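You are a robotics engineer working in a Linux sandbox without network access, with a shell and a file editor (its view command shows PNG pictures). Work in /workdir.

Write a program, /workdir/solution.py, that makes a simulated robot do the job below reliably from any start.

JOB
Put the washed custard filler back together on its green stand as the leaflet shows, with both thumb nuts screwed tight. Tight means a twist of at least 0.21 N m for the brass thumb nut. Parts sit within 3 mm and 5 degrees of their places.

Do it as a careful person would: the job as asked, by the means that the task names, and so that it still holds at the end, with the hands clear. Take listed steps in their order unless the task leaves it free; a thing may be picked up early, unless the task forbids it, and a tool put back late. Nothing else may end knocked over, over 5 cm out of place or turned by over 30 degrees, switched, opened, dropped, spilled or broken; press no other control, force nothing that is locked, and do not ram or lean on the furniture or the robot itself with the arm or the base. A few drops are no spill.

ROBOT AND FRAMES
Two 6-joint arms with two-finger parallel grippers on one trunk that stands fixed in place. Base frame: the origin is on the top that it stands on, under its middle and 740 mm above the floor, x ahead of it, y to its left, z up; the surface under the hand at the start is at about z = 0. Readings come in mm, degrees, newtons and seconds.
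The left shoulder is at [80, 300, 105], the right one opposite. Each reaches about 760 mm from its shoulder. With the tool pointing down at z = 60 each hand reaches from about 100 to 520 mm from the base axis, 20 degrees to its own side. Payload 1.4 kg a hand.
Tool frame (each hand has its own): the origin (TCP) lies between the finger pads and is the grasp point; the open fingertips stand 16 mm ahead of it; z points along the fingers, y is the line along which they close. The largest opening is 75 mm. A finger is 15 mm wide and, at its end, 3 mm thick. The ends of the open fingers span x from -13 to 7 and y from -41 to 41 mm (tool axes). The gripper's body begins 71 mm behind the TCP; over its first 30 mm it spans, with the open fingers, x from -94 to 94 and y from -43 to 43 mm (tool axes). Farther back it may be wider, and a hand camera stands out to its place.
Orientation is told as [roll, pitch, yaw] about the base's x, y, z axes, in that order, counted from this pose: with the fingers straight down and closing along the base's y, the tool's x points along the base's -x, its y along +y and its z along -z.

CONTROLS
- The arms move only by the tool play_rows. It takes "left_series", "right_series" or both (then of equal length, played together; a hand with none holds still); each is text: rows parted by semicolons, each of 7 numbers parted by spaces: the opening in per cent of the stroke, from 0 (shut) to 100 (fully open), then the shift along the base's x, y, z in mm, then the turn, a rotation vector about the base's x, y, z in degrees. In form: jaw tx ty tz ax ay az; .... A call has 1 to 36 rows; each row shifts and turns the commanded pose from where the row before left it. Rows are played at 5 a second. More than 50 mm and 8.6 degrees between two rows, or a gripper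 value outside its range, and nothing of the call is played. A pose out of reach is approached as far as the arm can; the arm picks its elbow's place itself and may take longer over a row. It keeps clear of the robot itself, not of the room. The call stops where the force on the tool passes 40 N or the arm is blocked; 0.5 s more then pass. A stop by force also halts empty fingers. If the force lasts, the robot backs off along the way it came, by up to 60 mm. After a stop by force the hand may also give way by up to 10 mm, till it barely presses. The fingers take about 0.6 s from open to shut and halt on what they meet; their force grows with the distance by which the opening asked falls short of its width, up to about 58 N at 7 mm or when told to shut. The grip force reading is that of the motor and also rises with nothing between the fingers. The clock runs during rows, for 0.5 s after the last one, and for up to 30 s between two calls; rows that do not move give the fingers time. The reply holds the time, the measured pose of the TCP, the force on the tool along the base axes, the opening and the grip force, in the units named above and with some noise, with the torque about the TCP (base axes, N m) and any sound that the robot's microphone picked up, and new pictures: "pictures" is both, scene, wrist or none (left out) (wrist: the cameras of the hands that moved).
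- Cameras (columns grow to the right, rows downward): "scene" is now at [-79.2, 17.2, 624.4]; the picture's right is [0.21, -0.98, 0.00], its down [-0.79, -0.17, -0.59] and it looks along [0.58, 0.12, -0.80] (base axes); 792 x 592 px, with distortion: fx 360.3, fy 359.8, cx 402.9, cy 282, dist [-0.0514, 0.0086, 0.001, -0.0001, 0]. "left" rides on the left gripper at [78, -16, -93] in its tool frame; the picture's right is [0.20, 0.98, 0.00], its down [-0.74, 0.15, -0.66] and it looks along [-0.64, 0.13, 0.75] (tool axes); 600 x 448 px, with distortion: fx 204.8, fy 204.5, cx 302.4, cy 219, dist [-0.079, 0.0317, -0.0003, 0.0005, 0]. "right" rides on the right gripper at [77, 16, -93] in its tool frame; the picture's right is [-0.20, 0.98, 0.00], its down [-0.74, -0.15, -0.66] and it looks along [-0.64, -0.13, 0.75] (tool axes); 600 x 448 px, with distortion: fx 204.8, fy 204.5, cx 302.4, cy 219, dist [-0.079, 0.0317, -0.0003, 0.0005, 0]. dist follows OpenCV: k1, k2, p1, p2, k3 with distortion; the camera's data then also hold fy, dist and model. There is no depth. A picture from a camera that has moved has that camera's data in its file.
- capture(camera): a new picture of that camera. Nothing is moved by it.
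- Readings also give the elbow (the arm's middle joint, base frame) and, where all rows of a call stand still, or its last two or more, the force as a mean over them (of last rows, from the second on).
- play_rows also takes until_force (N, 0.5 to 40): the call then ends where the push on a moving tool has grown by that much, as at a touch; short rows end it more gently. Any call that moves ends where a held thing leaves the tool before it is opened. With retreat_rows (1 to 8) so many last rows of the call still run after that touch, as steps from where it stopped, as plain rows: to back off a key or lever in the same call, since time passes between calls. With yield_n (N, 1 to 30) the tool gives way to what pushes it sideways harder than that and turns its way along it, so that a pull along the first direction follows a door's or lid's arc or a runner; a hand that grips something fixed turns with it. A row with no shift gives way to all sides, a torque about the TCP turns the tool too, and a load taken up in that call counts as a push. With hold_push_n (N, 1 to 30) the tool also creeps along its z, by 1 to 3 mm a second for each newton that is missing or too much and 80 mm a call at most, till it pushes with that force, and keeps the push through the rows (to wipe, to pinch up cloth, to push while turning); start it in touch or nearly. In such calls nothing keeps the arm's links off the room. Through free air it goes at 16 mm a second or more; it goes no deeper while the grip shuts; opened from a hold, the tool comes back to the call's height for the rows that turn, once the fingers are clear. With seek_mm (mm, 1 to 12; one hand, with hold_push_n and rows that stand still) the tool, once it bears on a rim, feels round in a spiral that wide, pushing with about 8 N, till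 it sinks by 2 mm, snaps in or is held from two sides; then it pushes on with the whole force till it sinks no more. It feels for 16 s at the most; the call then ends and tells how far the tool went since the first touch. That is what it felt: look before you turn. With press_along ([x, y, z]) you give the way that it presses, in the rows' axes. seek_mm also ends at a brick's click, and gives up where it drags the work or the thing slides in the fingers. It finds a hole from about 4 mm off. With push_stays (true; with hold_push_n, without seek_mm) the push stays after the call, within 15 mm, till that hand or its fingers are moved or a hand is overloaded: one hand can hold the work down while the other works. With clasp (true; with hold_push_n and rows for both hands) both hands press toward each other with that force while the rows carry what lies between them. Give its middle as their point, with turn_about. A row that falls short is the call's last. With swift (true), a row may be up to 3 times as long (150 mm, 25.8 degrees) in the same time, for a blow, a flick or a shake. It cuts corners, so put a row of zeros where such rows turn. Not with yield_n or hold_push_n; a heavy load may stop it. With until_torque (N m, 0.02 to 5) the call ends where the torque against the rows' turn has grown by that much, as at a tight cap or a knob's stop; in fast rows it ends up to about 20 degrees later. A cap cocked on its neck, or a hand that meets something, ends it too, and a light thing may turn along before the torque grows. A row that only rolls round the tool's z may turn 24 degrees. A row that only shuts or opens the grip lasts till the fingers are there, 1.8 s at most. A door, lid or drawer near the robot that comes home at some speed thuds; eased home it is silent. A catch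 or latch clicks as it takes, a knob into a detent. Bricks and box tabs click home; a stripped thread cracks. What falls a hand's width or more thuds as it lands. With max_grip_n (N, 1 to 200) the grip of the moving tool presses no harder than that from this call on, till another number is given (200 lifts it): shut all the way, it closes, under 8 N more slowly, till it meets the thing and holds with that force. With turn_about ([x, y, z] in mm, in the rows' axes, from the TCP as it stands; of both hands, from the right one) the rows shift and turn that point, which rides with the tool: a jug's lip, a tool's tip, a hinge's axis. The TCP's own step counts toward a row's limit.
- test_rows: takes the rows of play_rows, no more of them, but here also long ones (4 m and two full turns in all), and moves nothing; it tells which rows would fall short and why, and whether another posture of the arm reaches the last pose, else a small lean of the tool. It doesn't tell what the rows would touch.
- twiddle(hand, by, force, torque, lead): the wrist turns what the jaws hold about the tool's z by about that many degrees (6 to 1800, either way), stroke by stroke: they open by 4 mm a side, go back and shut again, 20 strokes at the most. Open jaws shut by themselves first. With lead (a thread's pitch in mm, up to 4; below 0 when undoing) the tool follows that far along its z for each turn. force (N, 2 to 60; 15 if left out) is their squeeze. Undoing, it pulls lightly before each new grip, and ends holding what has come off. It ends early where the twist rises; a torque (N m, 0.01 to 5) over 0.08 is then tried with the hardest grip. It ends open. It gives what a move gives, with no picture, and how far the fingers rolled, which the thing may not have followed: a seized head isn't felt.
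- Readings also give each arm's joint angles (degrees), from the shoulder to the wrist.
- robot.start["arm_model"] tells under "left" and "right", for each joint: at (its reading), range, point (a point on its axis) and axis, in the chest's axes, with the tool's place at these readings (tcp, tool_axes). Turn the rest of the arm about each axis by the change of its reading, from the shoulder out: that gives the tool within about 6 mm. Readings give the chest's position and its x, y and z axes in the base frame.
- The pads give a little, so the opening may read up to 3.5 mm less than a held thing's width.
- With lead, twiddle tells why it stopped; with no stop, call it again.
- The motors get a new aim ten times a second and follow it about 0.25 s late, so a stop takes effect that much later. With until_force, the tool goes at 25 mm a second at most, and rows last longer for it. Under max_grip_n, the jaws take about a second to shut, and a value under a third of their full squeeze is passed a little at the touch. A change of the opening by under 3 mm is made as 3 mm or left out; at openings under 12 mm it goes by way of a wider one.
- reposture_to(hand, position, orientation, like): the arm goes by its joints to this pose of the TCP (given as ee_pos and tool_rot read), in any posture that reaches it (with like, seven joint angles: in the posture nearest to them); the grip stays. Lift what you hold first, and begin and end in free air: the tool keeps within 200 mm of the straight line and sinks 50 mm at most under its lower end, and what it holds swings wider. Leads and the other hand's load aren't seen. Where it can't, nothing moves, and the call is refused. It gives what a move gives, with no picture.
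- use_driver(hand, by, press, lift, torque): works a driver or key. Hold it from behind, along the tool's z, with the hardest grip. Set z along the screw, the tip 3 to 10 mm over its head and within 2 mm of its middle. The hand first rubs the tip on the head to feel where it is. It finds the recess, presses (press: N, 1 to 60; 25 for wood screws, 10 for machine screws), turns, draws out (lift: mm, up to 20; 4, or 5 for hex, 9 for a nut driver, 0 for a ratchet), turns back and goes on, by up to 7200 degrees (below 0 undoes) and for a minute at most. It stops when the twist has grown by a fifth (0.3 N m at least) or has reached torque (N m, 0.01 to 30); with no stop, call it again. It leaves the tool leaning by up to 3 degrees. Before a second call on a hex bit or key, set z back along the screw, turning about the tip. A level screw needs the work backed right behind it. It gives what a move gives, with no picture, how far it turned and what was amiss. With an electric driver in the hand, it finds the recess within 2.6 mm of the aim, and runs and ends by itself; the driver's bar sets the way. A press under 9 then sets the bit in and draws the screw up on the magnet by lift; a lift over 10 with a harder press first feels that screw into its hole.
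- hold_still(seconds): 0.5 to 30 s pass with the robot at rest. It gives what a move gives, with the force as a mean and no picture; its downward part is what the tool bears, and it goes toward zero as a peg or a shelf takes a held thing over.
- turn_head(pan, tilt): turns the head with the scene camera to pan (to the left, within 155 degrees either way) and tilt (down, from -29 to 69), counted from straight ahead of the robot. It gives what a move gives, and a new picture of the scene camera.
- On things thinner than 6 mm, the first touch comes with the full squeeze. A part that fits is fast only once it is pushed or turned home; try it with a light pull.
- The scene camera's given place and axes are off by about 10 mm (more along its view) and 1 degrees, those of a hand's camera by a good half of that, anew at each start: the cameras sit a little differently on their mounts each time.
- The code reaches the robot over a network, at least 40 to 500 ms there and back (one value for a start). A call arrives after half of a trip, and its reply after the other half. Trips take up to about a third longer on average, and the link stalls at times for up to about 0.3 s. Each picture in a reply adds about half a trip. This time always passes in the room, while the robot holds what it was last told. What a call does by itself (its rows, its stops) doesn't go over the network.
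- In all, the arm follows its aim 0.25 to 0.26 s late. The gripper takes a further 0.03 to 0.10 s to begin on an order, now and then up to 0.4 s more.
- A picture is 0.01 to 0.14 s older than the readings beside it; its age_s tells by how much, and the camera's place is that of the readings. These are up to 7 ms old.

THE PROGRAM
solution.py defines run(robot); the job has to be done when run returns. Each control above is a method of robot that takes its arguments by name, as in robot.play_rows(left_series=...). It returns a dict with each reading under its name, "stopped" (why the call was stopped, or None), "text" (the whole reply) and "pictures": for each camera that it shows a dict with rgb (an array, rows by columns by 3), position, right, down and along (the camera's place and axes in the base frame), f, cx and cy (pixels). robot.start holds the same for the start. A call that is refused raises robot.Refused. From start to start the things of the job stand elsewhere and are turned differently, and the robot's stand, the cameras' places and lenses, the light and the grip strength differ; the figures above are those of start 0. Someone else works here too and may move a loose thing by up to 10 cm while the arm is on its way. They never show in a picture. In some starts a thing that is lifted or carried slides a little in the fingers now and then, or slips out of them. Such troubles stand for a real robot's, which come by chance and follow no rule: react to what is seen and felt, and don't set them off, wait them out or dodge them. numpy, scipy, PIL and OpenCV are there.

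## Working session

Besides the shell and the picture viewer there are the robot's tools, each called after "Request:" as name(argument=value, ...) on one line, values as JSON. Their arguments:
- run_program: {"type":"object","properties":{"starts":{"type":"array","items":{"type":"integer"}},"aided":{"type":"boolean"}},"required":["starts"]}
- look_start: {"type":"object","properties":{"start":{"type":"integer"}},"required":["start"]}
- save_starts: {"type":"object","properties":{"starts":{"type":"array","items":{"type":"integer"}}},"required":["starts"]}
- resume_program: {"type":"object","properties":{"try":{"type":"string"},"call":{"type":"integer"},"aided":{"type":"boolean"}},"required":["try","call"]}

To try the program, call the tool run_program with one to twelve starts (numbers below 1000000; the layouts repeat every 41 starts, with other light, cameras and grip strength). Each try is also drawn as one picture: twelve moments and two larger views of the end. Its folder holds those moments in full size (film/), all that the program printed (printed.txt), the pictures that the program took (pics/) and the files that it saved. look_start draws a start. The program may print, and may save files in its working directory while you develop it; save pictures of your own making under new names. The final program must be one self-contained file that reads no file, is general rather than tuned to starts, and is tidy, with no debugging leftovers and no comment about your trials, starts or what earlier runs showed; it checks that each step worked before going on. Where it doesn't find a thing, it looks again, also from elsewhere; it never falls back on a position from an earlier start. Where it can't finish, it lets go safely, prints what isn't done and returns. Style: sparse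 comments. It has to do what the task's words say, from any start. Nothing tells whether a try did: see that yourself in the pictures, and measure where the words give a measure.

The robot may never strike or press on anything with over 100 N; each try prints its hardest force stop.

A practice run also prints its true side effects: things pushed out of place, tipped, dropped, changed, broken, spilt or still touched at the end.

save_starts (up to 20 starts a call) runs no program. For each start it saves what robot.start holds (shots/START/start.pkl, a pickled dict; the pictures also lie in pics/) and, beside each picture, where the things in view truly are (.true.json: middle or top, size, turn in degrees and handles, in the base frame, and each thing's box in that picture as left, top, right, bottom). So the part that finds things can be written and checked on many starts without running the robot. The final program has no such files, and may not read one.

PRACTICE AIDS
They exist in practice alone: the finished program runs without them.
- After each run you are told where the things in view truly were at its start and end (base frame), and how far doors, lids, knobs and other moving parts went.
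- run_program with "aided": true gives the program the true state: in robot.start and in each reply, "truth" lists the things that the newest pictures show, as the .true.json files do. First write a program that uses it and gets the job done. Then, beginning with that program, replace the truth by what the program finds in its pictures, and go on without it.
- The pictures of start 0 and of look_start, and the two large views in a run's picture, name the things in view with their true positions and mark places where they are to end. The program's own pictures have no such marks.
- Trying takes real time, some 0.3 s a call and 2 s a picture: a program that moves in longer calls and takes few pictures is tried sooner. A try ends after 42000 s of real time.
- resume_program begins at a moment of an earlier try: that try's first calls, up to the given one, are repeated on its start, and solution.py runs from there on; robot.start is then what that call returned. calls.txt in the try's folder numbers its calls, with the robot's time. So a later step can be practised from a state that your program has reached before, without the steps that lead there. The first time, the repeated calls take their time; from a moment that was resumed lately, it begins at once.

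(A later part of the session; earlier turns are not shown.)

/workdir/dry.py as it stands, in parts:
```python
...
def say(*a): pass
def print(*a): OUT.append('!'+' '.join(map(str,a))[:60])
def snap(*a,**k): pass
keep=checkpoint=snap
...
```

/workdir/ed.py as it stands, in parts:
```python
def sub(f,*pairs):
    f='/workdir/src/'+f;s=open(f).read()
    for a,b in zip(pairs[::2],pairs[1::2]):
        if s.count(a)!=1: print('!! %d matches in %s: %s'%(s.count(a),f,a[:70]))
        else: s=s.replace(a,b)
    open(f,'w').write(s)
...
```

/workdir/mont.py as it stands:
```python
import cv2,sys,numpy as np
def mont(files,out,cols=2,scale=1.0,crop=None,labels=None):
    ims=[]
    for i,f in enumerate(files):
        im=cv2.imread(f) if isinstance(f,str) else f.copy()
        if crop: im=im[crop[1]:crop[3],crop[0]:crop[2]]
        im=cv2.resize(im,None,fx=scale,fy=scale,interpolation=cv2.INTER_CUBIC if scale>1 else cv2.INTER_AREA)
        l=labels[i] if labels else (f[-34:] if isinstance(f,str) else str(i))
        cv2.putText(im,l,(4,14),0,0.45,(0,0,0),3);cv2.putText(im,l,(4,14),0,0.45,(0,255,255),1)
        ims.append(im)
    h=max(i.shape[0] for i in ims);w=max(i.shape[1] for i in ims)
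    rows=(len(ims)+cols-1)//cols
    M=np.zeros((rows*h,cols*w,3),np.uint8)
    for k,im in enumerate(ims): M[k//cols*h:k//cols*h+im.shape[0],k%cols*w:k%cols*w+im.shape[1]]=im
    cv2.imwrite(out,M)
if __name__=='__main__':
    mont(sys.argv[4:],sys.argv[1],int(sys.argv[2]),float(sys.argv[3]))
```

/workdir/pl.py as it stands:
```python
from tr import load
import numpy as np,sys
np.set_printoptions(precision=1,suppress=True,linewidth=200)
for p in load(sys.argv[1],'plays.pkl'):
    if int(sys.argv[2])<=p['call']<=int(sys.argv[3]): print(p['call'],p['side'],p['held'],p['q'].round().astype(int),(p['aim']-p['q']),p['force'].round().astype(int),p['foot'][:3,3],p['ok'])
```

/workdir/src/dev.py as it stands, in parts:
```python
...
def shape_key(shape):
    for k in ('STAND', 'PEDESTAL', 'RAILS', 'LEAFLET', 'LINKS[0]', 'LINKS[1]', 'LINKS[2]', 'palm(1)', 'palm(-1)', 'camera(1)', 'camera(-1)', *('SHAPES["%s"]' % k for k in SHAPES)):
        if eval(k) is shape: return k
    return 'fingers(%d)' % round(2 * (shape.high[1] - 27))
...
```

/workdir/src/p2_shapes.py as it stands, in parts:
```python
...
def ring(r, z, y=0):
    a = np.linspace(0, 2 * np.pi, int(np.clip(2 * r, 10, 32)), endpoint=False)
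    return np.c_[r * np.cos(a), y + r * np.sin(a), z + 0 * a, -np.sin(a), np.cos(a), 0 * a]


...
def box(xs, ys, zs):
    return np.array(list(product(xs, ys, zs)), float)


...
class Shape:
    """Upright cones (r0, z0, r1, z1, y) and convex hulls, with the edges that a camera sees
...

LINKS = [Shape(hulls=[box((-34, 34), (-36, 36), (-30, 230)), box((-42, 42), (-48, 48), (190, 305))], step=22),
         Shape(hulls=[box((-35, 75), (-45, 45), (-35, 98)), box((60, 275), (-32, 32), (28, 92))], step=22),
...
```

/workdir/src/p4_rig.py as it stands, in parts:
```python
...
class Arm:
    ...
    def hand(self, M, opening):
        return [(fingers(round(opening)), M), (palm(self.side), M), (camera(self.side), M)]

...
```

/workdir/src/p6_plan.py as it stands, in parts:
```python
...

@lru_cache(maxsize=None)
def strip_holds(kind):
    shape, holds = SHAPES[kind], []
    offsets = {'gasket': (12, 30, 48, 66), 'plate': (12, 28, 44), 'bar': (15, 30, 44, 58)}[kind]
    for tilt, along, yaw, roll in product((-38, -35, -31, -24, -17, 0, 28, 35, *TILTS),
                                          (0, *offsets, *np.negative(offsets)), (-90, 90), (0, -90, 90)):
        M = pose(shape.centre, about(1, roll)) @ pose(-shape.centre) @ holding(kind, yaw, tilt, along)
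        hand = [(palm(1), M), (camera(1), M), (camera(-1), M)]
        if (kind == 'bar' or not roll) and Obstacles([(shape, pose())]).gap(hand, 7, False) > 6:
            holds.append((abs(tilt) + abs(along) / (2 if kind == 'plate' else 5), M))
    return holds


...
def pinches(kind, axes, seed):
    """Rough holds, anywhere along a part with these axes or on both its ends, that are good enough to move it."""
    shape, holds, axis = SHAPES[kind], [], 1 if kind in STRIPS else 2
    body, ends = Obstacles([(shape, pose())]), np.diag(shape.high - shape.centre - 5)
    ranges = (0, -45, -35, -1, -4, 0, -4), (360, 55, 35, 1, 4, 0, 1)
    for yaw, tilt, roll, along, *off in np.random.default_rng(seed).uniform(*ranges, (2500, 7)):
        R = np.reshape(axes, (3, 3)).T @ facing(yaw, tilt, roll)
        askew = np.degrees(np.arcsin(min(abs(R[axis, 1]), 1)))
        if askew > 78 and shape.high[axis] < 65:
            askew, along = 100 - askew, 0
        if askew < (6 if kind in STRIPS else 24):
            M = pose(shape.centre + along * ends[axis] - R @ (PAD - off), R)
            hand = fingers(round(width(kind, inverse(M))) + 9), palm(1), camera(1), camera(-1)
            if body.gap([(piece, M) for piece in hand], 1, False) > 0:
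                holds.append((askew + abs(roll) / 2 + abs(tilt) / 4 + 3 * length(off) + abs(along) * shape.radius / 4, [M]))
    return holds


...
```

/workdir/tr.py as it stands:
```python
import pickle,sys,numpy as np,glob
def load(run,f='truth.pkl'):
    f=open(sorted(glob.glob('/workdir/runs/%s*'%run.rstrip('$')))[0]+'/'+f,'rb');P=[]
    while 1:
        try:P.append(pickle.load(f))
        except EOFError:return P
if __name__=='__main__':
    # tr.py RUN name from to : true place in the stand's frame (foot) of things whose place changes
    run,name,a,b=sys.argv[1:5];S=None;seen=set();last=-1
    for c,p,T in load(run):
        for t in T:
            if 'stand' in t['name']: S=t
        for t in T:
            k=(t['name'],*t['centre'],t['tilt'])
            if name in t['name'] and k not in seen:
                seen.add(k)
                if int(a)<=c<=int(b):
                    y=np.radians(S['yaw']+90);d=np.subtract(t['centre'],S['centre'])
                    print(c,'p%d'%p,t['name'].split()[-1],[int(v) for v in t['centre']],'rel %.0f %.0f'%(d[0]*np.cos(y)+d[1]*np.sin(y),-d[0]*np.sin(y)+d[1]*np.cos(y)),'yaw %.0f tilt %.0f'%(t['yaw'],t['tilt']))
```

```bash
cd /workdir; cat > /tmp/e.py <<'E'
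from ed import *
sub('p2_shapes.py','''@lru_cache(maxsize=None)
def palm(side):
    barrel = np.vstack([ring(30, -90)[::3, :3], ring(30, -190)[::3, :3]]) - [44, 0, 0]
    return Shape(hulls=[box((-94, 8), (-43, 43), (-90, -66)), barrel], step=10)


''','','''LINKS = [''','''PALM = Shape(hulls=[box((-94, 8), (-43, 43), (-90, -66)),
                    np.vstack([ring(30, z)[::3, :3] for z in (-90, -190)]) - [44, 0, 0]], step=10)
LINKS = [''')
sub('p4_rig.py','palm(self.side)','PALM')
sub('p6_plan.py','(palm(1), M)','(PALM, M)','+ 9), palm(1),','+ 9), PALM,')
sub('dev.py',"'palm(1)', 'palm(-1)',","'PALM',","def print(*a):\n","palm = lambda side: PALM\ndef print(*a):\n    if isinstance(a[-1], (ArithmeticError, LookupError, ValueError)): say(traceback.format_exc())\n")
E
./py /tmp/e.py && python build.py dev.py x0.py && python lint.py && python dry.py 7
```

```text
unused globals set()
attrs never set ['cost', 'simplices', 'width', 'OPEN', 'start', 'SLACK', 'search', 'STIFFNESS', 'Refused', 'turn_head', 'DRIFT', 'STAND', 'entry', 'play_rows', 'test_rows', 'SAG', 'FRICTION', 'catch', 'equations', 'SCENE', 'groups', 'CENTRES']
attrs never read ['force']
long lines 12
7 c1 pla>r[255,-80,16] bar>r[255,-60,16] bar:R q59(53/58) 23s
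```

Request:
run_program(starts=[149,151,152,153,154,155,156,157,158,130], aided=true)

```text
start 149: the program ran to its end; ended at 1839 s after 615 calls; force stops 0; side effects: none; picture: runs/062_start149/film.png
truly, at the start (base frame, mm): custard filler stand middle [308.0, -51.0, 84.0], turned -91.0 degrees; white nozzle middle [541.0, 368.0, 26.0], turned 20.0 degrees; white nozzle middle [392.0, 319.0, 26.0], turned -116.0 degrees; white nozzle middle [205.0, -37.0, 26.0], turned -47.0 degrees; blue gasket middle [255.0, -360.0, 18.0], turned -90.0 degrees; red valve middle [245.0, 320.0, 42.0], turned -90.0 degrees; red valve middle [245.0, 250.0, 42.0], turned -90.0 degrees; red valve middle [245.0, 180.0, 42.0], turned -90.0 degrees; amber barrel middle [395.0, 220.0, 31.0], turned 26.0 degrees; amber barrel middle [469.0, 30.0, 31.0], turned 161.0 degrees; amber barrel middle [94.0, 83.0, 31.0], turned 166.0 degrees; clamp plate middle [345.0, -360.0, 19.0], turned -90.0 degrees; wooden push bar middle [485.0, -422.0, 9.0], turned 21.0 degrees; black piston middle [419.0, 117.0, 44.0], turned -176.0 degrees; black piston middle [436.0, -209.0, 44.0], turned 98.0 degrees; black piston middle [179.0, -197.0, 44.0], turned 84.0 degrees
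truly, at the end (base frame, mm): custard filler stand middle [308.0, -51.0, 84.0], turned -91.0 degrees; blue gasket middle [307.0, -51.0, 82.0], turned 89.0 degrees; amber barrel middle [309.0, 26.0, 115.0], turned -20.0 degrees; amber barrel middle [307.0, -51.0, 115.0], turned 131.0 degrees; amber barrel middle [306.0, -128.0, 115.0], turned 120.0 degrees; clamp plate middle [308.0, -51.0, 149.0], turned 89.0 degrees; wooden push bar middle [307.0, -51.0, 197.0], turned 89.0 degrees; black piston middle [309.0, 26.0, 163.0], turned 167.0 degrees; black piston middle [306.0, -128.0, 162.0], turned 111.0 degrees; black piston middle [306.0, -51.0, 162.0], turned 145.0 degrees; brass thumb nut middle [310.0, 71.0, 160.0], turned -58.0 degrees; brass thumb nut middle [305.0, -173.0, 160.0], turned 43.0 degrees
510 the piston is not in the fingers | 555 the bar is not in the fingers | 589 the bar is not in the fingers | 615 The filler is together and both nuts are tight. cpu 82 wall 3497 rss 270

start 151: the program ran to its end; ended at 1486 s after 550 calls; force stops 0; side effects: none; picture: runs/062_start151/film.png
truly, at the start (base frame, mm): custard filler stand middle [350.0, 248.0, 84.0], turned -82.0 degrees; white nozzle middle [415.0, 648.0, 26.0], turned 111.0 degrees; white nozzle middle [494.0, 217.0, 26.0], turned 55.0 degrees; white nozzle middle [137.0, 608.0, 26.0], turned 0.0 degrees; blue gasket middle [255.0, -60.0, 18.0], turned -90.0 degrees; red valve middle [245.0, 620.0, 42.0], turned -90.0 degrees; red valve middle [245.0, 550.0, 42.0], turned -90.0 degrees; red valve middle [245.0, 480.0, 42.0], turned -90.0 degrees; amber barrel middle [75.0, 534.0, 31.0], turned -139.0 degrees; amber barrel middle [491.0, 514.0, 31.0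], turned 44.0 degrees; amber barrel middle [377.0, 451.0, 31.0], turned -1.0 degrees; clamp plate middle [345.0, -60.0, 19.0], turned -90.0 degrees; wooden push bar middle [488.0, -133.0, 9.0], turned 94.0 degrees; black piston middle [481.0, 387.0, 44.0], turned 85.0 degrees; black piston middle [466.0, 140.0, 44.0], turned 7.0 degrees; black piston middle [486.0, 53.0, 44.0], turned -35.0 degrees
truly, at the end (base frame, mm): custard filler stand middle [350.0, 248.0, 84.0], turned -82.0 degrees; blue gasket middle [350.0, 248.0, 82.0], turned -82.0 degrees; amber barrel middle [361.0, 174.0, 115.0], turned 79.0 degrees; amber barrel middle [350.0, 248.0, 115.0], turned 7.0 degrees; amber barrel middle [338.0, 324.0, 115.0], turned -68.0 degrees; clamp plate middle [350.0, 248.0, 149.0], turned -82.0 degrees; wooden push bar middle [349.0, 248.0, 197.0], turned 98.0 degrees; black piston middle [360.0, 174.0, 162.0], turned 19.0 degrees; black piston middle [338.0, 324.0, 163.0], turned 89.0 degrees; black piston middle [350.0, 248.0, 162.0], turned -27.0 degrees; brass thumb nut middle [367.0, 127.0, 160.0], turned -83.0 degrees; brass thumb nut middle [332.0, 369.0, 160.0], turned -106.0 degrees
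550 The filler is together and both nuts are tight. cpu 84 wall 2842 rss 277

start 152: the program ran to its end; ended at 1795 s after 635 calls; force stops 0; side effects: none; picture: runs/062_start152/film.png
truly, at the start (base frame, mm): custard filler stand middle [393.0, 17.0, 84.0], turned -91.0 degrees; white nozzle middle [382.0, 474.0, 26.0], turned 48.0 degrees; white nozzle middle [547.0, 94.0, 26.0], turned -180.0 degrees; white nozzle middle [224.0, -31.0, 26.0], turned 14.0 degrees; blue gasket middle [305.0, -310.0, 18.0], turned -90.0 degrees; red valve middle [295.0, 370.0, 42.0], turned -90.0 degrees; red valve middle [295.0, 300.0, 42.0], turned -90.0 degrees; red valve middle [295.0, 230.0, 42.0], turned -90.0 degrees; amber barrel middle [453.0, 217.0, 31.0], turned -173.0 degrees; amber barrel middle [220.0, 452.0, 31.0], turned 21.0 degrees; amber barrel middle [206.0, 281.0, 31.0], turned 101.0 degrees; clamp plate middle [395.0, -310.0, 19.0], turned -90.0 degrees; wooden push bar middle [581.0, -288.0, 9.0], turned 22.0 degrees; black piston middle [230.0, 92.0, 44.0], turned -85.0 degrees; black piston middle [431.0, 297.0, 44.0], turned 97.0 degrees; black piston middle [524.0, -117.0, 44.0], turned 149.0 degrees
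truly, at the end (base frame, mm): custard filler stand middle [393.0, 17.0, 84.0], turned -91.0 degrees; blue gasket middle [392.0, 17.0, 82.0], turned -91.0 degrees; amber barrel middle [391.0, -58.0, 115.0], turned 156.0 degrees; amber barrel middle [393.0, 18.0, 115.0], turned -100.0 degrees; amber barrel middle [393.0, 93.0, 115.0], turned 26.0 degrees; clamp plate middle [393.0, 18.0, 149.0], turned 89.0 degrees; wooden push bar middle [392.0, 17.0, 197.0], turned 89.0 degrees; black piston middle [393.0, 94.0, 162.0], turned -71.0 degrees; black piston middle [392.0, 18.0, 162.0], turned 51.0 degrees; black piston middle [390.0, -59.0, 162.0], turned 148.0 degrees; brass thumb nut middle [395.0, 139.0, 160.0], turned -99.0 degrees; brass thumb nut middle [390.0, -105.0, 160.0], turned -121.0 degrees
50 the nozzle is not where it was | 518 the bar is not in the fingers | 613 the bar does not go in | 635 The filler is together and both nuts are tight. cpu 85 wall 3445 rss 274

start 153: the program ran to its end; ended at 1470 s after 569 calls; force stops 1, the hardest at 50 N; side effects: none; picture: runs/062_start153/film.png
truly, at the start (base frame, mm): custard filler stand middle [344.0, 6.0, 84.0], turned -83.0 degrees; white nozzle middle [446.0, 398.0, 26.0], turned -68.0 degrees; white nozzle middle [199.0, 29.0, 26.0], turned 56.0 degrees; white nozzle middle [74.0, 63.0, 26.0], turned 2.0 degrees; blue gasket middle [255.0, -310.0, 18.0], turned -90.0 degrees; red valve middle [245.0, 370.0, 42.0], turned -90.0 degrees; red valve middle [245.0, 300.0, 42.0], turned -90.0 degrees; red valve middle [245.0, 230.0, 42.0], turned -90.0 degrees; amber barrel middle [353.0, 244.0, 31.0], turned 158.0 degrees; amber barrel middle [392.0, 491.0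, 31.0], turned -57.0 degrees; amber barrel middle [598.0, 305.0, 31.0], turned -18.0 degrees; clamp plate middle [345.0, -310.0, 19.0], turned -90.0 degrees; wooden push bar middle [195.0, -204.0, 9.0], turned -87.0 degrees; black piston middle [469.0, 128.0, 44.0], turned 99.0 degrees; black piston middle [452.0, 256.0, 44.0], turned 36.0 degrees; black piston middle [160.0, 170.0, 44.0], turned 100.0 degrees
truly, at the end (base frame, mm): custard filler stand middle [344.0, 6.0, 84.0], turned -83.0 degrees; blue gasket middle [344.0, 6.0, 82.0], turned 97.0 degrees; amber barrel middle [343.0, 7.0, 115.0], turned 105.0 degrees; amber barrel middle [333.0, 82.0, 115.0], turned -95.0 degrees; amber barrel middle [352.0, -69.0, 115.0], turned -69.0 degrees; clamp plate middle [344.0, 6.0, 149.0], turned 97.0 degrees; wooden push bar middle [343.0, 8.0, 197.0], turned -83.0 degrees; black piston middle [343.0, 7.0, 162.0], turned 114.0 degrees; black piston middle [333.0, 82.0, 162.0], turned -2.0 degrees; black piston middle [352.0, -68.0, 162.0], turned 48.0 degrees; brass thumb nut middle [360.0, -115.0, 160.0], turned -76.0 degrees; brass thumb nut middle [328.0, 127.0, 160.0], turned 64.0 degrees
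515 the piston is not in the fingers | 569 The filler is together and both nuts are tight. cpu 67 wall 3147 rss 280

start 154: the program ran to its end; ended at 1581 s after 576 calls; force stops 0; side effects: none; picture: runs/062_start154/film.png
truly, at the start (base frame, mm): custard filler stand middle [313.0, -18.0, 84.0], turned -88.0 degrees; white nozzle middle [418.0, 130.0, 26.0], turned -141.0 degrees; white nozzle middle [249.0, 400.0, 26.0], turned 89.0 degrees; white nozzle middle [421.0, -138.0, 26.0], turned -85.0 degrees; blue gasket middle [255.0, -360.0, 18.0], turned -90.0 degrees; red valve middle [245.0, 320.0, 42.0], turned -90.0 degrees; red valve middle [245.0, 250.0, 42.0], turned -90.0 degrees; red valve middle [245.0, 180.0, 42.0], turned -90.0 degrees; amber barrel middle [388.0, 324.0, 31.0], turned 35.0 degrees; amber barrel middle [185.0, 141.0, 31.0], turned 110.0 degrees; amber barrel middle [540.0, 223.0, 31.0], turned 6.0 degrees; clamp plate middle [345.0, -360.0, 19.0], turned -90.0 degrees; wooden push bar middle [498.0, -387.0, 18.0], turned 126.0 degrees; black piston middle [362.0, 210.0, 44.0], turned 163.0 degrees; black piston middle [167.0, 27.0, 44.0], turned 98.0 degrees; black piston middle [75.0, -92.0, 44.0], turned 100.0 degrees
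truly, at the end (base frame, mm): custard filler stand middle [313.0, -18.0, 84.0], turned -88.0 degrees; blue gasket middle [313.0, -18.0, 82.0], turned 92.0 degrees; amber barrel middle [310.0, 58.0, 115.0], turned -9.0 degrees; amber barrel middle [314.0, -94.0, 115.0], turned 97.0 degrees; amber barrel middle [313.0, -18.0, 115.0], turned -23.0 degrees; clamp plate middle [312.0, -17.0, 149.0], turned 92.0 degrees; wooden push bar middle [312.0, -18.0, 197.0], turned -89.0 degrees; black piston middle [310.0, 59.0, 162.0], turned 133.0 degrees; black piston middle [312.0, -18.0, 162.0], turned 69.0 degrees; black piston middle [314.0, -94.0, 162.0], turned 90.0 degrees; brass thumb nut middle [309.0, 104.0, 160.0], turned -178.0 degrees; brass thumb nut middle [316.0, -140.0, 160.0], turned -65.0 degrees
550 the bar is not in the fingers | 576 The filler is together and both nuts are tight. cpu 65 wall 3356 rss 278

start 155: the program ran to its end; ended at 1648 s after 556 calls; force stops 0; side effects: none; picture: runs/062_start155/film.png
truly, at the start (base frame, mm): custard filler stand middle [379.0, -110.0, 84.0], turned -90.0 degrees; white nozzle middle [267.0, 369.0, 26.0], turned -140.0 degrees; white nozzle middle [451.0, 371.0, 26.0], turned -109.0 degrees; white nozzle middle [155.0, 202.0, 26.0], turned 114.0 degrees; blue gasket middle [305.0, -410.0, 18.0], turned -90.0 degrees; red valve middle [295.0, 270.0, 42.0], turned -90.0 degrees; red valve middle [295.0, 200.0, 42.0], turned -90.0 degrees; red valve middle [295.0, 130.0, 42.0], turned -90.0 degrees; amber barrel middle [62.0, 122.0, 31.0], turned -125.0 degrees; amber barrel middle [228.0, 35.0, 31.0], turned 49.0 degrees; amber barrel middle [476.0, 190.0, 31.0], turned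 -88.0 degrees; clamp plate middle [395.0, -410.0, 19.0], turned -90.0 degrees; wooden push bar middle [485.0, -383.0, 25.0], turned 100.0 degrees; black piston middle [539.0, -123.0, 44.0], turned 4.0 degrees; black piston middle [472.0, 79.0, 44.0], turned -9.0 degrees; black piston middle [234.0, -236.0, 44.0], turned -123.0 degrees
truly, at the end (base frame, mm): custard filler stand middle [379.0, -110.0, 84.0], turned -90.0 degrees; blue gasket middle [379.0, -110.0, 82.0], turned 90.0 degrees; amber barrel middle [379.0, -186.0, 115.0], turned 43.0 degrees; amber barrel middle [379.0, -111.0, 115.0], turned 18.0 degrees; amber barrel middle [379.0, -34.0, 115.0], turned -119.0 degrees; clamp plate middle [379.0, -110.0, 149.0], turned 89.0 degrees; wooden push bar middle [379.0, -111.0, 197.0], turned -90.0 degrees; black piston middle [378.0, -111.0, 163.0], turned -27.0 degrees; black piston middle [379.0, -35.0, 162.0], turned -26.0 degrees; black piston middle [379.0, -186.0, 163.0], turned -94.0 degrees; brass thumb nut middle [378.0, -232.0, 160.0], turned 87.0 degrees; brass thumb nut middle [379.0, 12.0, 160.0], turned -17.0 degrees
160 the right arm was stopped: it fell short | 172 a place is out of reach | 556 The filler is together and both nuts are tight. cpu 67 wall 3534 rss 278

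start 156: the program ran to its end; ended at 1688 s after 681 calls; force stops 0; side effects: none; picture: runs/062_start156/film.png
truly, at the start (base frame, mm): custard filler stand middle [356.0, 5.0, 84.0], turned -90.0 degrees; white nozzle middle [479.0, 115.0, 26.0], turned 150.0 degrees; white nozzle middle [241.0, -70.0, 26.0], turned -92.0 degrees; white nozzle middle [172.0, 328.0, 26.0], turned -50.0 degrees; blue gasket middle [305.0, -310.0, 18.0], turned -90.0 degrees; red valve middle [295.0, 370.0, 42.0], turned -90.0 degrees; red valve middle [295.0, 300.0, 42.0], turned -90.0 degrees; red valve middle [295.0, 230.0, 42.0], turned -90.0 degrees; amber barrel middle [487.0, 419.0, 31.0], turned -180.0 degrees; amber barrel middle [173.0, 423.0, 31.0], turned -105.0 degrees; amber barrel middle [426.0, 341.0, 31.0], turned 40.0 degrees; clamp plate middle [395.0, -310.0, 19.0], turned -90.0 degrees; wooden push bar middle [516.0, -296.0, 9.0], turned 88.0 degrees; black piston middle [478.0, 41.0, 44.0], turned 152.0 degrees; black piston middle [144.0, 54.0, 44.0], turned 32.0 degrees; black piston middle [185.0, -261.0, 44.0], turned -110.0 degrees
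truly, at the end (base frame, mm): custard filler stand middle [356.0, 5.0, 84.0], turned -90.0 degrees; blue gasket middle [356.0, 6.0, 82.0], turned 90.0 degrees; amber barrel middle [356.0, 6.0, 115.0], turned 135.0 degrees; amber barrel middle [356.0, -70.0, 115.0], turned 120.0 degrees; amber barrel middle [357.0, 82.0, 115.0], turned -13.0 degrees; clamp plate middle [357.0, 6.0, 149.0], turned -90.0 degrees; wooden push bar middle [356.0, 6.0, 197.0], turned 90.0 degrees; black piston middle [356.0, 82.0, 162.0], turned -149.0 degrees; black piston middle [356.0, 7.0, 162.0], turned 62.0 degrees; black piston middle [356.0, -70.0, 162.0], turned -21.0 degrees; brass thumb nut middle [357.0, 127.0, 160.0], turned 140.0 degrees; brass thumb nut middle [356.0, -117.0, 160.0], turned 170.0 degrees
152 the barrel is not in the fingers | 210 the plate is not in the fingers | 607 the piston is not in the fingers | 681 The filler is together and both nuts are tight. cpu 75 wall 3712 rss 285

start 157: the program ran to its end; ended at 1772 s after 627 calls; force stops 0; side effects: none; picture: runs/062_start157/film.png
truly, at the start (base frame, mm): custard filler stand middle [339.0, 217.0, 84.0], turned -91.0 degrees; white nozzle middle [146.0, 457.0, 26.0], turned 162.0 degrees; white nozzle middle [118.0, 539.0, 26.0], turned -27.0 degrees; white nozzle middle [505.0, 90.0, 26.0], turned 111.0 degrees; blue gasket middle [305.0, -110.0, 18.0], turned -90.0 degrees; red valve middle [295.0, 570.0, 42.0], turned -90.0 degrees; red valve middle [295.0, 500.0, 42.0], turned -90.0 degrees; red valve middle [295.0, 430.0, 42.0], turned -90.0 degrees; amber barrel middle [633.0, 531.0, 31.0], turned -41.0 degrees; amber barrel middle [441.0, 595.0, 31.0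], turned 130.0 degrees; amber barrel middle [457.0, 425.0, 31.0], turned -121.0 degrees; clamp plate middle [395.0, -110.0, 19.0], turned -90.0 degrees; wooden push bar middle [541.0, -153.0, 20.0], turned 180.0 degrees; black piston middle [475.0, 243.0, 44.0], turned -124.0 degrees; black piston middle [127.0, 105.0, 44.0], turned 148.0 degrees; black piston middle [235.0, 178.0, 44.0], turned 113.0 degrees
truly, at the end (base frame, mm): custard filler stand middle [339.0, 217.0, 84.0], turned -91.0 degrees; blue gasket middle [339.0, 217.0, 82.0], turned -91.0 degrees; amber barrel middle [338.0, 142.0, 115.0], turned -102.0 degrees; amber barrel middle [340.0, 217.0, 115.0], turned 68.0 degrees; amber barrel middle [340.0, 293.0, 115.0], turned 179.0 degrees; clamp plate middle [339.0, 217.0, 149.0], turned -91.0 degrees; wooden push bar middle [339.0, 217.0, 197.0], turned -91.0 degrees; black piston middle [340.0, 293.0, 162.0], turned -168.0 degrees; black piston middle [340.0, 216.0, 162.0], turned 178.0 degrees; black piston middle [337.0, 142.0, 162.0], turned 157.0 degrees; brass thumb nut middle [337.0, 95.0, 160.0], turned 23.0 degrees; brass thumb nut middle [342.0, 339.0, 160.0], turned -156.0 degrees
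31 the gasket is not in the fingers | 40 the left arm was stopped: stopped in row 4 (left hand): the arm was bl | 52 the gasket is not in the fingers | 57 the left arm was stopped: stopped in row 25 (left hand): the arm was b | 234 the plate is not in the fingers | 572 the piston is not in the fingers | 627 The filler is together and both nuts are tight. cpu 88 wall 3407 rss 276

start 158: the program ran to its end; ended at 1428 s after 535 calls; force stops 0; side effects: none; picture: runs/062_start158/film.png
truly, at the start (base frame, mm): custard filler stand middle [387.0, 113.0, 84.0], turned -87.0 degrees; white nozzle middle [413.0, 584.0, 26.0], turned 176.0 degrees; white nozzle middle [224.0, 82.0, 26.0], turned 118.0 degrees; white nozzle middle [191.0, 422.0, 26.0], turned 82.0 degrees; blue gasket middle [305.0, -210.0, 18.0], turned -90.0 degrees; red valve middle [295.0, 470.0, 42.0], turned -90.0 degrees; red valve middle [295.0, 400.0, 42.0], turned -90.0 degrees; red valve middle [295.0, 330.0, 42.0], turned -90.0 degrees; amber barrel middle [532.0, 211.0, 31.0], turned -162.0 degrees; amber barrel middle [493.0, 98.0, 31.0], turned 80.0 degrees; amber barrel middle [216.0, 320.0, 31.0], turned 110.0 degrees; clamp plate middle [395.0, -210.0, 19.0], turned -90.0 degrees; wooden push bar middle [468.0, -288.0, 22.0], turned 90.0 degrees; black piston middle [539.0, 312.0, 44.0], turned -39.0 degrees; black piston middle [191.0, 229.0, 44.0], turned 134.0 degrees; black piston middle [523.0, 32.0, 44.0], turned 101.0 degrees
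truly, at the end (base frame, mm): custard filler stand middle [387.0, 113.0, 84.0], turned -87.0 degrees; blue gasket middle [387.0, 113.0, 82.0], turned -87.0 degrees; amber barrel middle [386.0, 112.0, 115.0], turned -173.0 degrees; amber barrel middle [391.0, 38.0, 115.0], turned 99.0 degrees; amber barrel middle [382.0, 189.0, 115.0], turned 27.0 degrees; clamp plate middle [387.0, 114.0, 149.0], turned -87.0 degrees; wooden push bar middle [386.0, 113.0, 197.0], turned -87.0 degrees; black piston middle [387.0, 113.0, 162.0], turned -69.0 degrees; black piston middle [382.0, 189.0, 162.0], turned 92.0 degrees; black piston middle [391.0, 38.0, 162.0], turned 135.0 degrees; brass thumb nut middle [394.0, -9.0, 160.0], turned 69.0 degrees; brass thumb nut middle [380.0, 235.0, 160.0], turned -149.0 degrees
499 the bar cannot be taken as planned | 509 the bar is not in the fingers | 535 The filler is together and both nuts are tight. cpu 73 wall 2951 rss 279

start 130: the program ran to its end; ended at 1580 s after 603 calls; force stops 0; side effects: none; picture: runs/062_start130/film.png
truly, at the start (base frame, mm): custard filler stand middle [315.0, 250.0, 84.0], turned -90.0 degrees; white nozzle middle [304.0, 688.0, 26.0], turned 98.0 degrees; white nozzle middle [481.0, 613.0, 26.0], turned -173.0 degrees; white nozzle middle [298.0, 433.0, 26.0], turned -172.0 degrees; blue gasket middle [255.0, -60.0, 18.0], turned -90.0 degrees; red valve middle [245.0, 620.0, 42.0], turned -90.0 degrees; red valve middle [245.0, 550.0, 42.0], turned -90.0 degrees; red valve middle [245.0, 480.0, 42.0], turned -90.0 degrees; amber barrel middle [71.0, 486.0, 31.0], turned -107.0 degrees; amber barrel middle [369.0, 463.0, 31.0], turned -176.0 degrees; amber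 barrel middle [550.0, 490.0, 31.0], turned 35.0 degrees; clamp plate middle [345.0, -60.0, 19.0], turned -90.0 degrees; wooden push bar middle [470.0, -124.0, 9.0], turned 42.0 degrees; black piston middle [433.0, 191.0, 44.0], turned -89.0 degrees; black piston middle [176.0, 216.0, 44.0], turned -161.0 degrees; black piston middle [168.0, 368.0, 44.0], turned 50.0 degrees
truly, at the end (base frame, mm): custard filler stand middle [315.0, 250.0, 84.0], turned -90.0 degrees; blue gasket middle [315.0, 251.0, 82.0], turned -90.0 degrees; amber barrel middle [315.0, 327.0, 115.0], turned 102.0 degrees; amber barrel middle [314.0, 250.0, 115.0], turned 138.0 degrees; amber barrel middle [315.0, 175.0, 115.0], turned 36.0 degrees; clamp plate middle [314.0, 250.0, 149.0], turned -90.0 degrees; wooden push bar middle [314.0, 250.0, 197.0], turned 90.0 degrees; black piston middle [314.0, 250.0, 162.0], turned -29.0 degrees; black piston middle [314.0, 326.0, 163.0], turned -176.0 degrees; black piston middle [314.0, 175.0, 162.0], turned 71.0 degrees; brass thumb nut middle [315.0, 128.0, 160.0], turned 113.0 degrees; brass thumb nut middle [315.0, 372.0, 160.0], turned 128.0 degrees
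603 The filler is together and both nuts are tight. cpu 100 wall 3089 rss 276
```

```bash
cd /workdir; cp -r src src_old62; awk -F'[][ ]' '$2>=18 && $2<=90' runs/062_start157/log.txt | cut -c1-220
```

```text
[18 94s p12] scan head ['gasket', 'plate', 'rack', 'bar', 'valve', 'piston', 'barrel', 'nut', 'nozzle'] -> [] 9.1s
[18 94s p12] parts [('gasket', 305, -107, 17, 1.5), ('plate', 396, -107, 16, 1.3), ('rack', 324, 504, -1, 1.6), ('bar', 546, -151, 6, 1.7), ('valve', 294, 433, 24, 2.0), ('valve', 294, 504, 25, 2.2), ('valve', 293, 573, 
[18 94s p12] checkpoint ready
[28 135s p15] pick ('gasket', 'left', [305.0, -107.0, 18.0], '10/0')
[31 147s p18] !! play_rows stopped in row 6 (left hand): the held thing left the tool; the commanded pose is now the measured one {}
[31 147s p18] >> the gasket is not in the fingers
[32 148s p18] !! play_rows None {'heard': 'thud'}
[35 153s p19] doubt ('gasket', [341.0, 218.0, 2.0], 'let_go')
[35 153s p19] let_go None
[35 153s p19] scan hand ['gasket'] -> ['gasket'] 0.1s
[37 160s p20] adopt gasket [124. 692.  15.] lean 2 match 1.46
[37 160s p20] scan head ['gasket'] -> [] 0.8s
[38 167s p21] examine ('gasket', [129.0, 710.0, 7.0], 1, 1.5)
[40 176s p22] !! play_rows stopped in row 4 (left hand): the arm was blocked (forearm on something outside); the commanded pose is now the measured one {}
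[40 176s p22] >> the left arm was stopped: stopped in row 4 (left hand): the arm was blocked (forearm on something outside); the commanded pose is now the measured one
[51 208s p24] pick ('gasket', 'left', [129.0, 710.0, 5.0], '0/-1')
[52 212s p25] !! play_rows stopped in row 7 (left hand): the held thing left the tool; the commanded pose is now the measured one {}
[52 212s p25] >> the gasket is not in the fingers
[56 218s p26] doubt ('gasket', [243.0, 672.0, 2.0], 'let_go')
[56 218s p26] let_go None
[56 218s p26] adopt gasket [196. 695.   7.] lean 1 match 1.56
[56 218s p26] scan hand ['gasket'] -> [] 0.8s
[57 226s p27] !! play_rows stopped in row 25 (left hand): the arm was blocked (forearm on something outside); the commanded pose is now the measured one {}
[57 226s p27] >> the left arm was stopped: stopped in row 25 (left hand): the arm was blocked (forearm on something outside); the commanded pose is now the measured one
[67 253s p29] pick ('gasket', 'left', [196.0, 694.0, 5.0], '-18/67')
[74 279s p33] enter ('gasket', array([-0.2,  0.1, -0. ]))
[80 304s p36] lower [ 0.6  0.5 84.7]
[83 309s p37]    q gasket True [0.92 0.86 0.79]
[83 309s p37] on_seat ('gasket', 0.0, 0.3)
[83 309s p37] checkpoint gasket
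[90 332s p39] pick ('nozzle', 'left', [118.0, 544.0, 3.0], '10')
```

```bash
cd /workdir; awk -F'[][ ]' '$2>=495 && $2<=545' runs/062_start153/log.txt | cut -c1-220; grep -n "force" runs/062_start153/log.txt | cut -c1-250
```

```text
[496 1290s p100] enter ('piston', array([0.2, 0.4, 0. ]))
[500 1295s p100] push True
[503 1301s p101]    q piston True [0.75 0.64 0.62]
[503 1301s p101] on_seat ('piston', -76.0, -0.7)
[514 1332s p104] pick ('piston', 'left', [470.0, 127.0, -2.0], '24')
[515 1334s p105] !! play_rows stopped in row 7 (left hand): the held thing left the tool; the commanded pose is now the measured one {}
[515 1334s p105] >> the piston is not in the fingers
[519 1340s p106] doubt ('piston', [436.0, 69.0, 43.0], 'let_go')
[519 1340s p106] let_go None
[519 1340s p106] adopt piston [509.  56.  22.] lean 81 match 1.16
[519 1340s p106] scan hand ['piston'] -> [] 1.1s
[520 1347s p107] examine ('piston', [509.0, 58.0, 22.0], 81, 1.5)
[527 1370s p109] pick ('piston', 'left', [490.0, 94.0, 16.0], '90')
[531 1386s p110] enter ('piston', array([-0.1, -0.1, -0. ]))
[540 1399s p110] !! play_rows stopped in row 4 (left hand): the arm was blocked; the commanded pose is now the measured one {}
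[541 1402s p110] !! play_rows stopped in row 9 (left hand): the force on the tool passed its limit at 50 N (the readings are from after the stop); the commanded pose is now the measured one {}
[542 1404s p110] !! play_rows stopped in row 9 (left hand): the arm was blocked; the commanded pose is now the measured one {}
[543 1407s p110] !! play_rows stopped in row 9 (left hand): the arm was blocked; the commanded pose is now the measured one {}
[543 1407s p110] push True
115:[541 1402s p110] !! play_rows stopped in row 9 (left hand): the force on the tool passed its limit at 50 N (the readings are from after the stop); the commanded pose is now the measured one {}
```

```bash
cd /workdir; ls runs/062_start157/pics | head -30 | tr '\n' ' '; python pl.py 062_start157 27 57; python mont.py /tmp/m.png 2 0.9 runs/062_start157/pics/012_scene.png runs/062_start157/pics/020_scene.png runs/062_start155/pics/012_scene.png runs/062_start130/pics/012_scene.png
```

```text
000_left.json 000_left.png 000_right.json 000_right.png 000_scene.json 000_scene.png 005_scene.json 005_scene.png 006_left.json 006_left.png 008_left.json 008_left.png 009_left.json 009_left.png 011_left.json 011_left.png 013_left.json 013_left.png 016_right.json 016_right.png 018_right.json 018_right.png 022_right.json 022_right.png 025_right.json 025_right.png 026_right.json 026_right.png 030_scene.json 030_scene.png 27 1 None [ 59  49  55  66  81 -28] [ 0.4  1.1  0.4 -0.4  0.5  0.5] [-2  4  1] [ -28.9 -327.8   21.4] True
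28 1 gasket [ 59  50  44  76  81 -28] [ 0.   1.3 -1.1  0.6 -0.   0. ] [-4  5 -2] [ -29.1 -327.6   58.5] True
29 1 gasket [ 15  11  75  82  79 -73] [-0.4 -1.   0.2  0.9 -0.7 -0.8] [ 2 -1  1] [ 64.3  -0.4 182.9] True
30 1 gasket [ 24 -14 100  83  80 -64] [ 0.3 -1.   0.8 -0.8 -0.5  0.7] [ 1 -1  0] [-65.9  -0.5 180.6] True
31 1 gasket [ 18   0  88  82  78 -70] [0. 0. 0. 0. 0. 0.] [-1  0 -2] [  2.8  -1.2 182.6] False
32 1 gasket [ 19   0  88  82  79 -70] [-0.2  0.1 -0.1  0.1 -0.1 -0. ] [ 1  0 -1] [  2.5  -2.3 182.6] True
33 1 gasket [ 19   0  88  82  79 -70] [-0.2  0.1 -0.1  0.1 -0.1 -0. ] [ 1 -1  0] [  2.5  -2.2 182.6] True
34 1 gasket [ 19   0  88  82  79 -70] [-0.2  0.1 -0.1  0.1 -0.1 -0.1] [0 0 1] [  2.5  -2.3 182.6] True
35 1 None [ 20  -4  85  82  81 -69] [ 0.5 -0.8 -0.9 -0.7  0.9  0.9] [ 0  0 -2] [  1.7  -1.5 219.5] True
36 1 None [ -1 -43  91  41  87   1] [-0.7 -0.1  0.5 -1.1  0.4  1. ] [ 0 -1  2] [-45.5  77.  467.4] True
38 1 None [-61   2 112  33 127  29] [-0.3  0.5  0.8 -1.   1.1  0.6] [0 0 1] [-189.1  439.3  117.5] True
39 1 None [-75  36  61  82  87 -61] [-1.4  2.  -0.6 -1.  -0.8 -1. ] [ 0 -6 -1] [-209.3  478.5   99.3] True
40 1 None [-75  36  62  81  87 -61] [ 0.  0. -0.  0.  0.  0.] [ 0 -2 -1] [-211.   478.6   92.7] False
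41 1 None [-75  36  62  81  87 -61] [ 0.  -0.1  0.1 -0.1  0.   0. ] [-1 -3 -1] [-211.   478.4   92.8] True
43 1 None [-88  29  67  84  87 108] [-0.3 -2.1  2.  -0.8  0.1  0.5] [0 3 1] [-216.8  480.9  118.7] True
44 1 None [-88  30  82  67  87 107] [-0.5  0.9  1.1 -0.6 -1.1 -0.9] [1 0 0] [-220.7  487.    46.9] True
45 1 None [-87  31  84  65  87 107] [ 0.3  0.8  1.1 -0.5  0.4  0.7] [-1  0  1] [-218.7  487.1   31.6] True
46 1 None [-88  31  88  60  87 107] [ 0.1  1.   0.5 -0.5 -0.6 -0.5] [0 1 0] [-217.9  482.8   12.8] True
47 1 None [-88  31  89  59  87 107] [ 0.5  1.2  1.2 -0.6  0.7  0.7] [-2  0  4] [-218.9  487.2   11.6] True
48 1 None [-88  31  89  59  87 107] [ 0.7  1.4  1.2 -1.1  0.9  0.9] [-2  0  6] [-219.6  484.8   11.9] True
49 1 None [-87  31  88  59  88 107] [ 0.6  1.2  2.  -1.4  0.5  0.7] [-2  0  9] [-217.7  488.2   11.5] True
50 1 None [-87  31  88  59  87 107] [ 0.6  1.2  1.8 -1.   0.6  0.6] [-1  1  8] [-217.5  489.2   11.6] True
51 1 gasket [-87  30  81  67  87 107] [-0.1 -2.  -0.7  0.8 -0.  -0. ] [ 0  0 -2] [-217.1  490.8   46. ] True
52 1 gasket [-71  25  80  70  87 105] [ 0.  0. -0. -0.  0.  0.] [ 1  0 -1] [-102.   450.5   83.2] False
53 1 gasket [-71  25  80  70  87 105] [ 0. -0. -0.  0.  0.  0.] [0 1 0] [-102.4  450.7   83.1] True
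54 1 gasket [-71  25  80  70  87 105] [ 0. -0. -0.  0.  0.  0.] [0 0 1] [-102.4  450.7   83.1] True
55 1 gasket [-71  25  80  70  87 105] [ 0. -0. -0.  0.  0.  0.] [ 0  0 -1] [-102.4  450.7   83.1] True
56 1 None [-71  25  73  77  87 105] [ 0.   1.2 -1.1  0.9 -0.  -0.1] [-2 -3  0] [-102.   450.3  120.2] True
57 1 None [-82  33  62  81  54   6] [ 0.  0. -0.  0. -0. -0.] [ 0 -1  0] [-125.7  438.3  143.6] False[ WARN:0@0.006] global loadsave.cpp:275 findDecoder imread_('runs/062_start157/pics/012_scene.png'): can't open/read file: check file path/integrity
Traceback (most recent call last):
  File "/workdir/mont.py", line 17, in <module>
    mont(sys.argv[4:],sys.argv[1],int(sys.argv[2]),float(sys.argv[3]))
    ~~~~^^^^^^^^^^^^^^^^^^^^^^^^^^^^^^^^^^^^^^^^^^^^^^^^^^^^^^^^^^^^^^
  File "/workdir/mont.py", line 7, in mont
    im=cv2.resize(im,None,fx=scale,fy=scale,interpolation=cv2.INTER_CUBIC if scale>1 else cv2.INTER_AREA)
cv2.error: OpenCV(4.12.0) /io/opencv/modules/imgproc/src/resize.cpp:4208: error: (-215:Assertion failed) !ssize.empty() in function 'resize'
```

```bash
cd /workdir; ls runs/062_start157/pics/*scene.png | tr '\n' ' '; python mont.py /tmp/m.png 2 0.9 $(ls runs/062_start157/pics/*scene.png | sed -n '3,4p') $(ls runs/062_start155/pics/*scene.png | sed -n '2p') $(ls runs/062_start130/pics/*scene.png | sed -n '2p')
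```

```text
runs/062_start157/pics/000_scene.png runs/062_start157/pics/005_scene.png runs/062_start157/pics/030_scene.png runs/062_start157/pics/055_scene.png 
```

View /tmp/m.png

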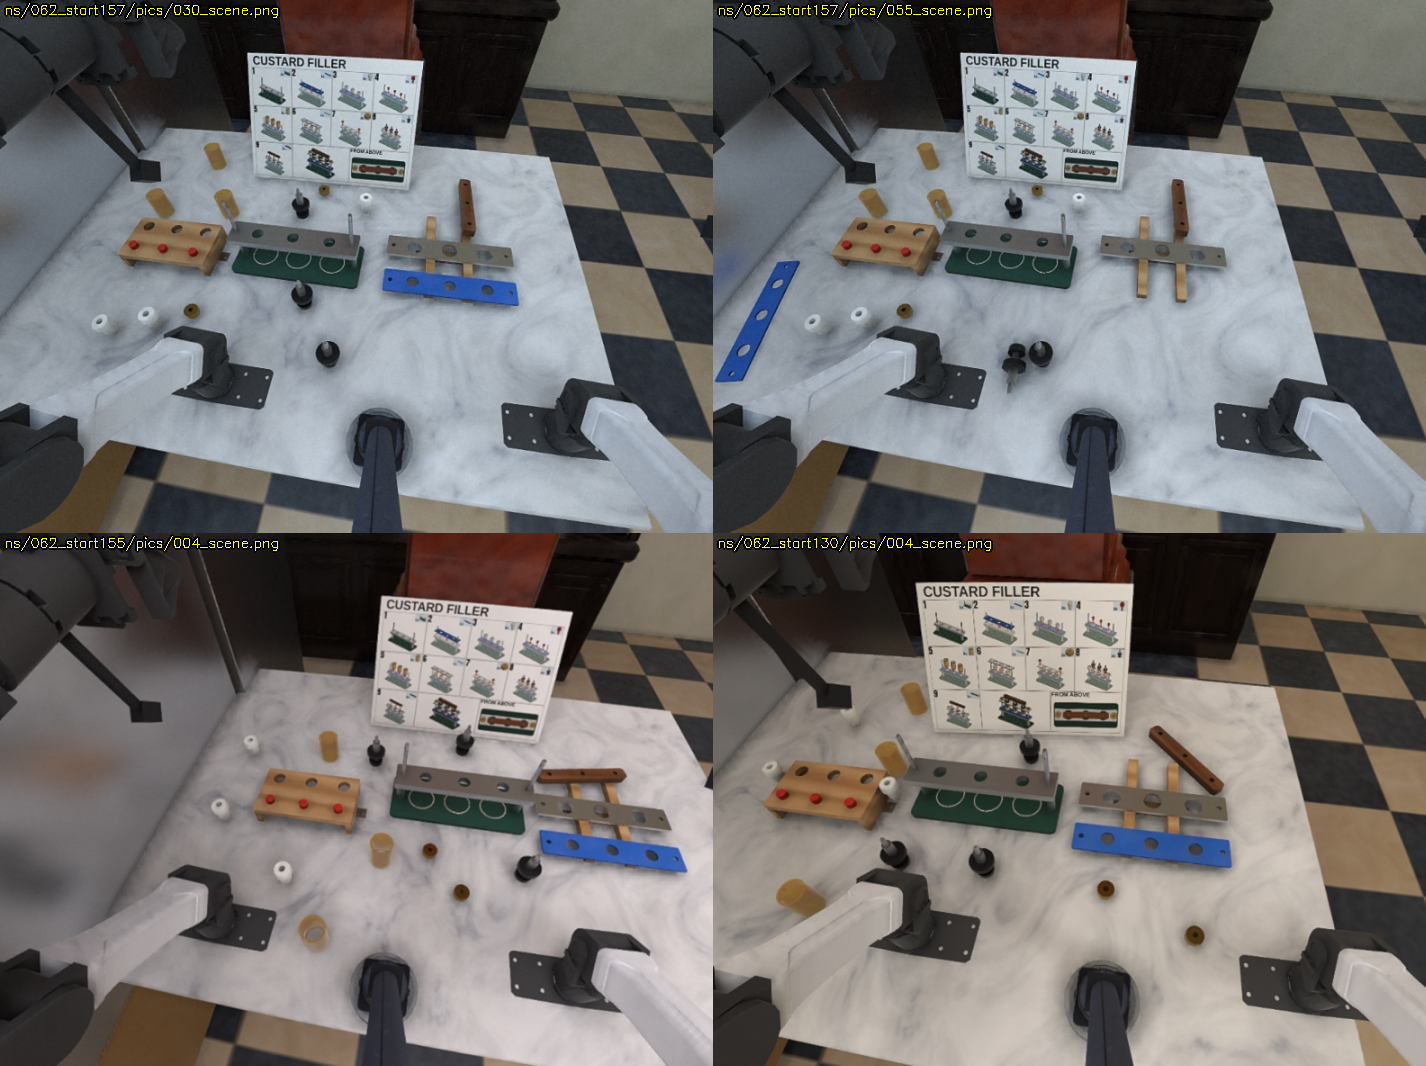

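```bash
cd /workdir; python pl.py 062_start153 528 546; python tr.py 062_start153 piston 528 546 | tail -8 | cut -c1-200; awk -F'[][ ]' '$2>=505' runs/062_start152/log.txt | cut -c1-200
```

```text
528 1 piston [ 64 -17 141 -35 132   3] [ 0.5 -0.9  0.7 -2.4  0.9  0.4] [ 2 -2  0] [ -0.3   2.5 161. ] True
529 1 piston [ 64 -16 143 -38 132   2] [ 0.2  0.5  0.8 -1.9  0.4  0.6] [1 0 1] [ -1.3   1.3 151.8] True
530 1 piston [ 64 -16 142 -38 132   2] [ 0.3  0.5  1.  -2.2  0.5  0.6] [1 0 1] [  0.6   0.9 155.5] True
531 1 piston [ 64 -14 145 -44 132   2] [ 0.2  0.5  0.6 -1.3  0.4  0.7] [0 1 1] [ -0.2  -0.2 142.3] True
532 1 piston [ 63 -14 146 -45 131   2] [-0.1  2.1  1.6  3.7 -0.2  0.4] [-2  0  5] [  0.2   0.2 140.4] True
533 1 piston [ 64 -14 146 -46 132   1] [ 0.2  1.9  1.6  4.6  0.5 -0.3] [2 0 6] [ -0.1  -0.5 140.4] True
534 1 piston [ 64 -14 146 -46 132   2] [-0.6  2.9  2.8  9.2  0.4  0.7] [-2  0  9] [ -2.   -1.7 139.7] True
535 1 piston [ 64 -13 147 -46 132   2] [-0.6  3.6  3.9 13.9 -0.5  0.5] [-2  1 12] [ -2.7  -2.6 134.8] True
536 1 piston [ 64 -13 147 -47 132   2] [-0.6  4.1  4.1 13.8  0.8 -0.6] [-2  1 13] [ -2.8  -2.8 135.1] True
537 1 piston [ 64 -13 147 -47 132   2] [-0.7  4.9  5.  18.5  0.8  0.4] [-2  1 17] [ -4.8  -3.2 130.7] True
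538 1 piston [ 64 -12 148 -48 131   1] [-0.7  5.2  4.9 18.9  1.  -0.5] [-4  1 18] [ -4.5  -3.4 130.6] True
539 1 piston [ 64 -12 148 -47 131   2] [-0.8  6.4  6.4 23.1  1.1  0.4] [-3  2 21] [ -5.9  -4.7 130.4] True
540 1 piston [ 64 -14 148 -48 131   1] [ 0.  0.  0.  0.  0. -0.] [-3  5  3] [ -2.2   1.  135.7] False
541 1 piston [ 64 -10 146 -44 132   3] [ 0. -0.  0.  0.  0.  0.] [1 0 2] [  0.9   0.6 111. ] False
542 1 piston [ 63 -10 149 -48 131   3] [ 0. -0.  0.  0.  0.  0.] [0 4 4] [ -0.9   1.7 107.9] False
543 1 piston [ 64  -9 147 -47 134   3] [ 0. -0.  0. -0.  0.  0.] [0 4 4] [ -0.9   1.4 108.6] False
544 1 piston [ 64  -9 147 -48 134   3] [-0.1 -0.1  0.1  0.9 -0.4 -0. ] [1 4 3] [  0.   -0.9 113.3] True
545 1 piston [ 65  -9 147 -49 134   3] [-0.6 -0.3  0.1  1.3 -0.3 -0.3] [-1  2  4] [ -5.2  -5.9 112.9] True
546 1 None [ 65 -15 140 -35 133   4] [-0.5 -1.8 -1.7  0.8 -0.2 -0.3] [ 1 -1 -2] [ -6.1  -9.2 209.9] True
535 p110 piston [343, 7, 183] rel -1 1 yaw 109 tilt 1
536 p110 piston [343, 7, 183] rel -1 1 yaw 109 tilt 2
540 p110 piston [342, 8, 183] rel -2 2 yaw 109 tilt 4
541 p110 piston [345, 6, 163] rel 1 -0 yaw 114 tilt 2
542 p110 piston [343, 8, 163] rel -1 2 yaw 113 tilt 0
543 p110 piston [343, 7, 163] rel -1 1 yaw 114 tilt 0
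545 p110 piston [343, 8, 162] rel -1 2 yaw 114 tilt 0
546 p111 piston [343, 7, 163] rel -1 1 yaw 114 tilt 1
[508 1452s p116] push True
[511 1459s p117]    q piston True [0.77 0.72 0.64]
[511 1459s p117] on_seat ('piston', -76.0, -0.4)
[511 1459s p117] checkpoint piston
[518 1479s p119] !! play_rows stopped in row 5 (right hand): the held thing left the tool; the commanded pose is now the measured one {}
[518 1479s p119] >> the bar is not in the fingers
[522 1485s p120] doubt ('bar', [588.0, -286.0, 45.0], 'let_go')
[522 1485s p120] let_go None
[522 1485s p120] adopt bar [ 587. -288.   10.] lean 2 match 1.90
[522 1485s p120] scan hand ['bar'] -> [] 1.2s
[523 1490s p121] examine ('bar', [587.0, -287.0, 10.0], 0, 1.9)
[532 1514s p123] pick ('bar', 'right', [587.0, -288.0, 2.0], '17/30')
[541 1539s p125] put_down None
[541 1539s p125] relay ('bar', True, [310.0, -308.0, 25.0], 0)
[542 1546s p126] examine ('bar', [310.0, -308.0, 25.0], 0, 1.8)
[551 1579s p128] pick ('bar', 'left', [311.0, -237.0, 16.0], '45/-1')
[552 1584s p129] weigh bar False [0.17 0.08 0.73] jump [0. 0. 0. 0. 0. 0.] foot [-64.58  -0.99 217.9 ] up [-0.58 -0.23]
[556 1596s p132] enter ('bar', array([-0.3, -0.2, -0. ]))
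[560 1603s p132] push False
[570 1630s p135] put_down None
[582 1658s p137] push False
[596 1687s p139] push False
[610 1718s p141] push False
[613 1726s p142] >> the bar does not go in
[616 1737s p143] examine ('bar', [310.0, -370.0, 24.0], 8, 1.8)
[623 1759s p145] pick ('bar', 'right', [310.0, -370.0, 14.0], '35/45')
[627 1777s p148] enter ('bar', array([-0.8,  0.3, -0. ]))
[631 1784s p148] push True
[634 1789s p149]    q bar True [0.81 0.69 1.  ]
[634 1789s p149] on_seat ('bar', 0.0, 0.2)
[634 1789s p149] checkpoint bar
[635 1794s p149] >> The filler is together and both nuts are tight.
```

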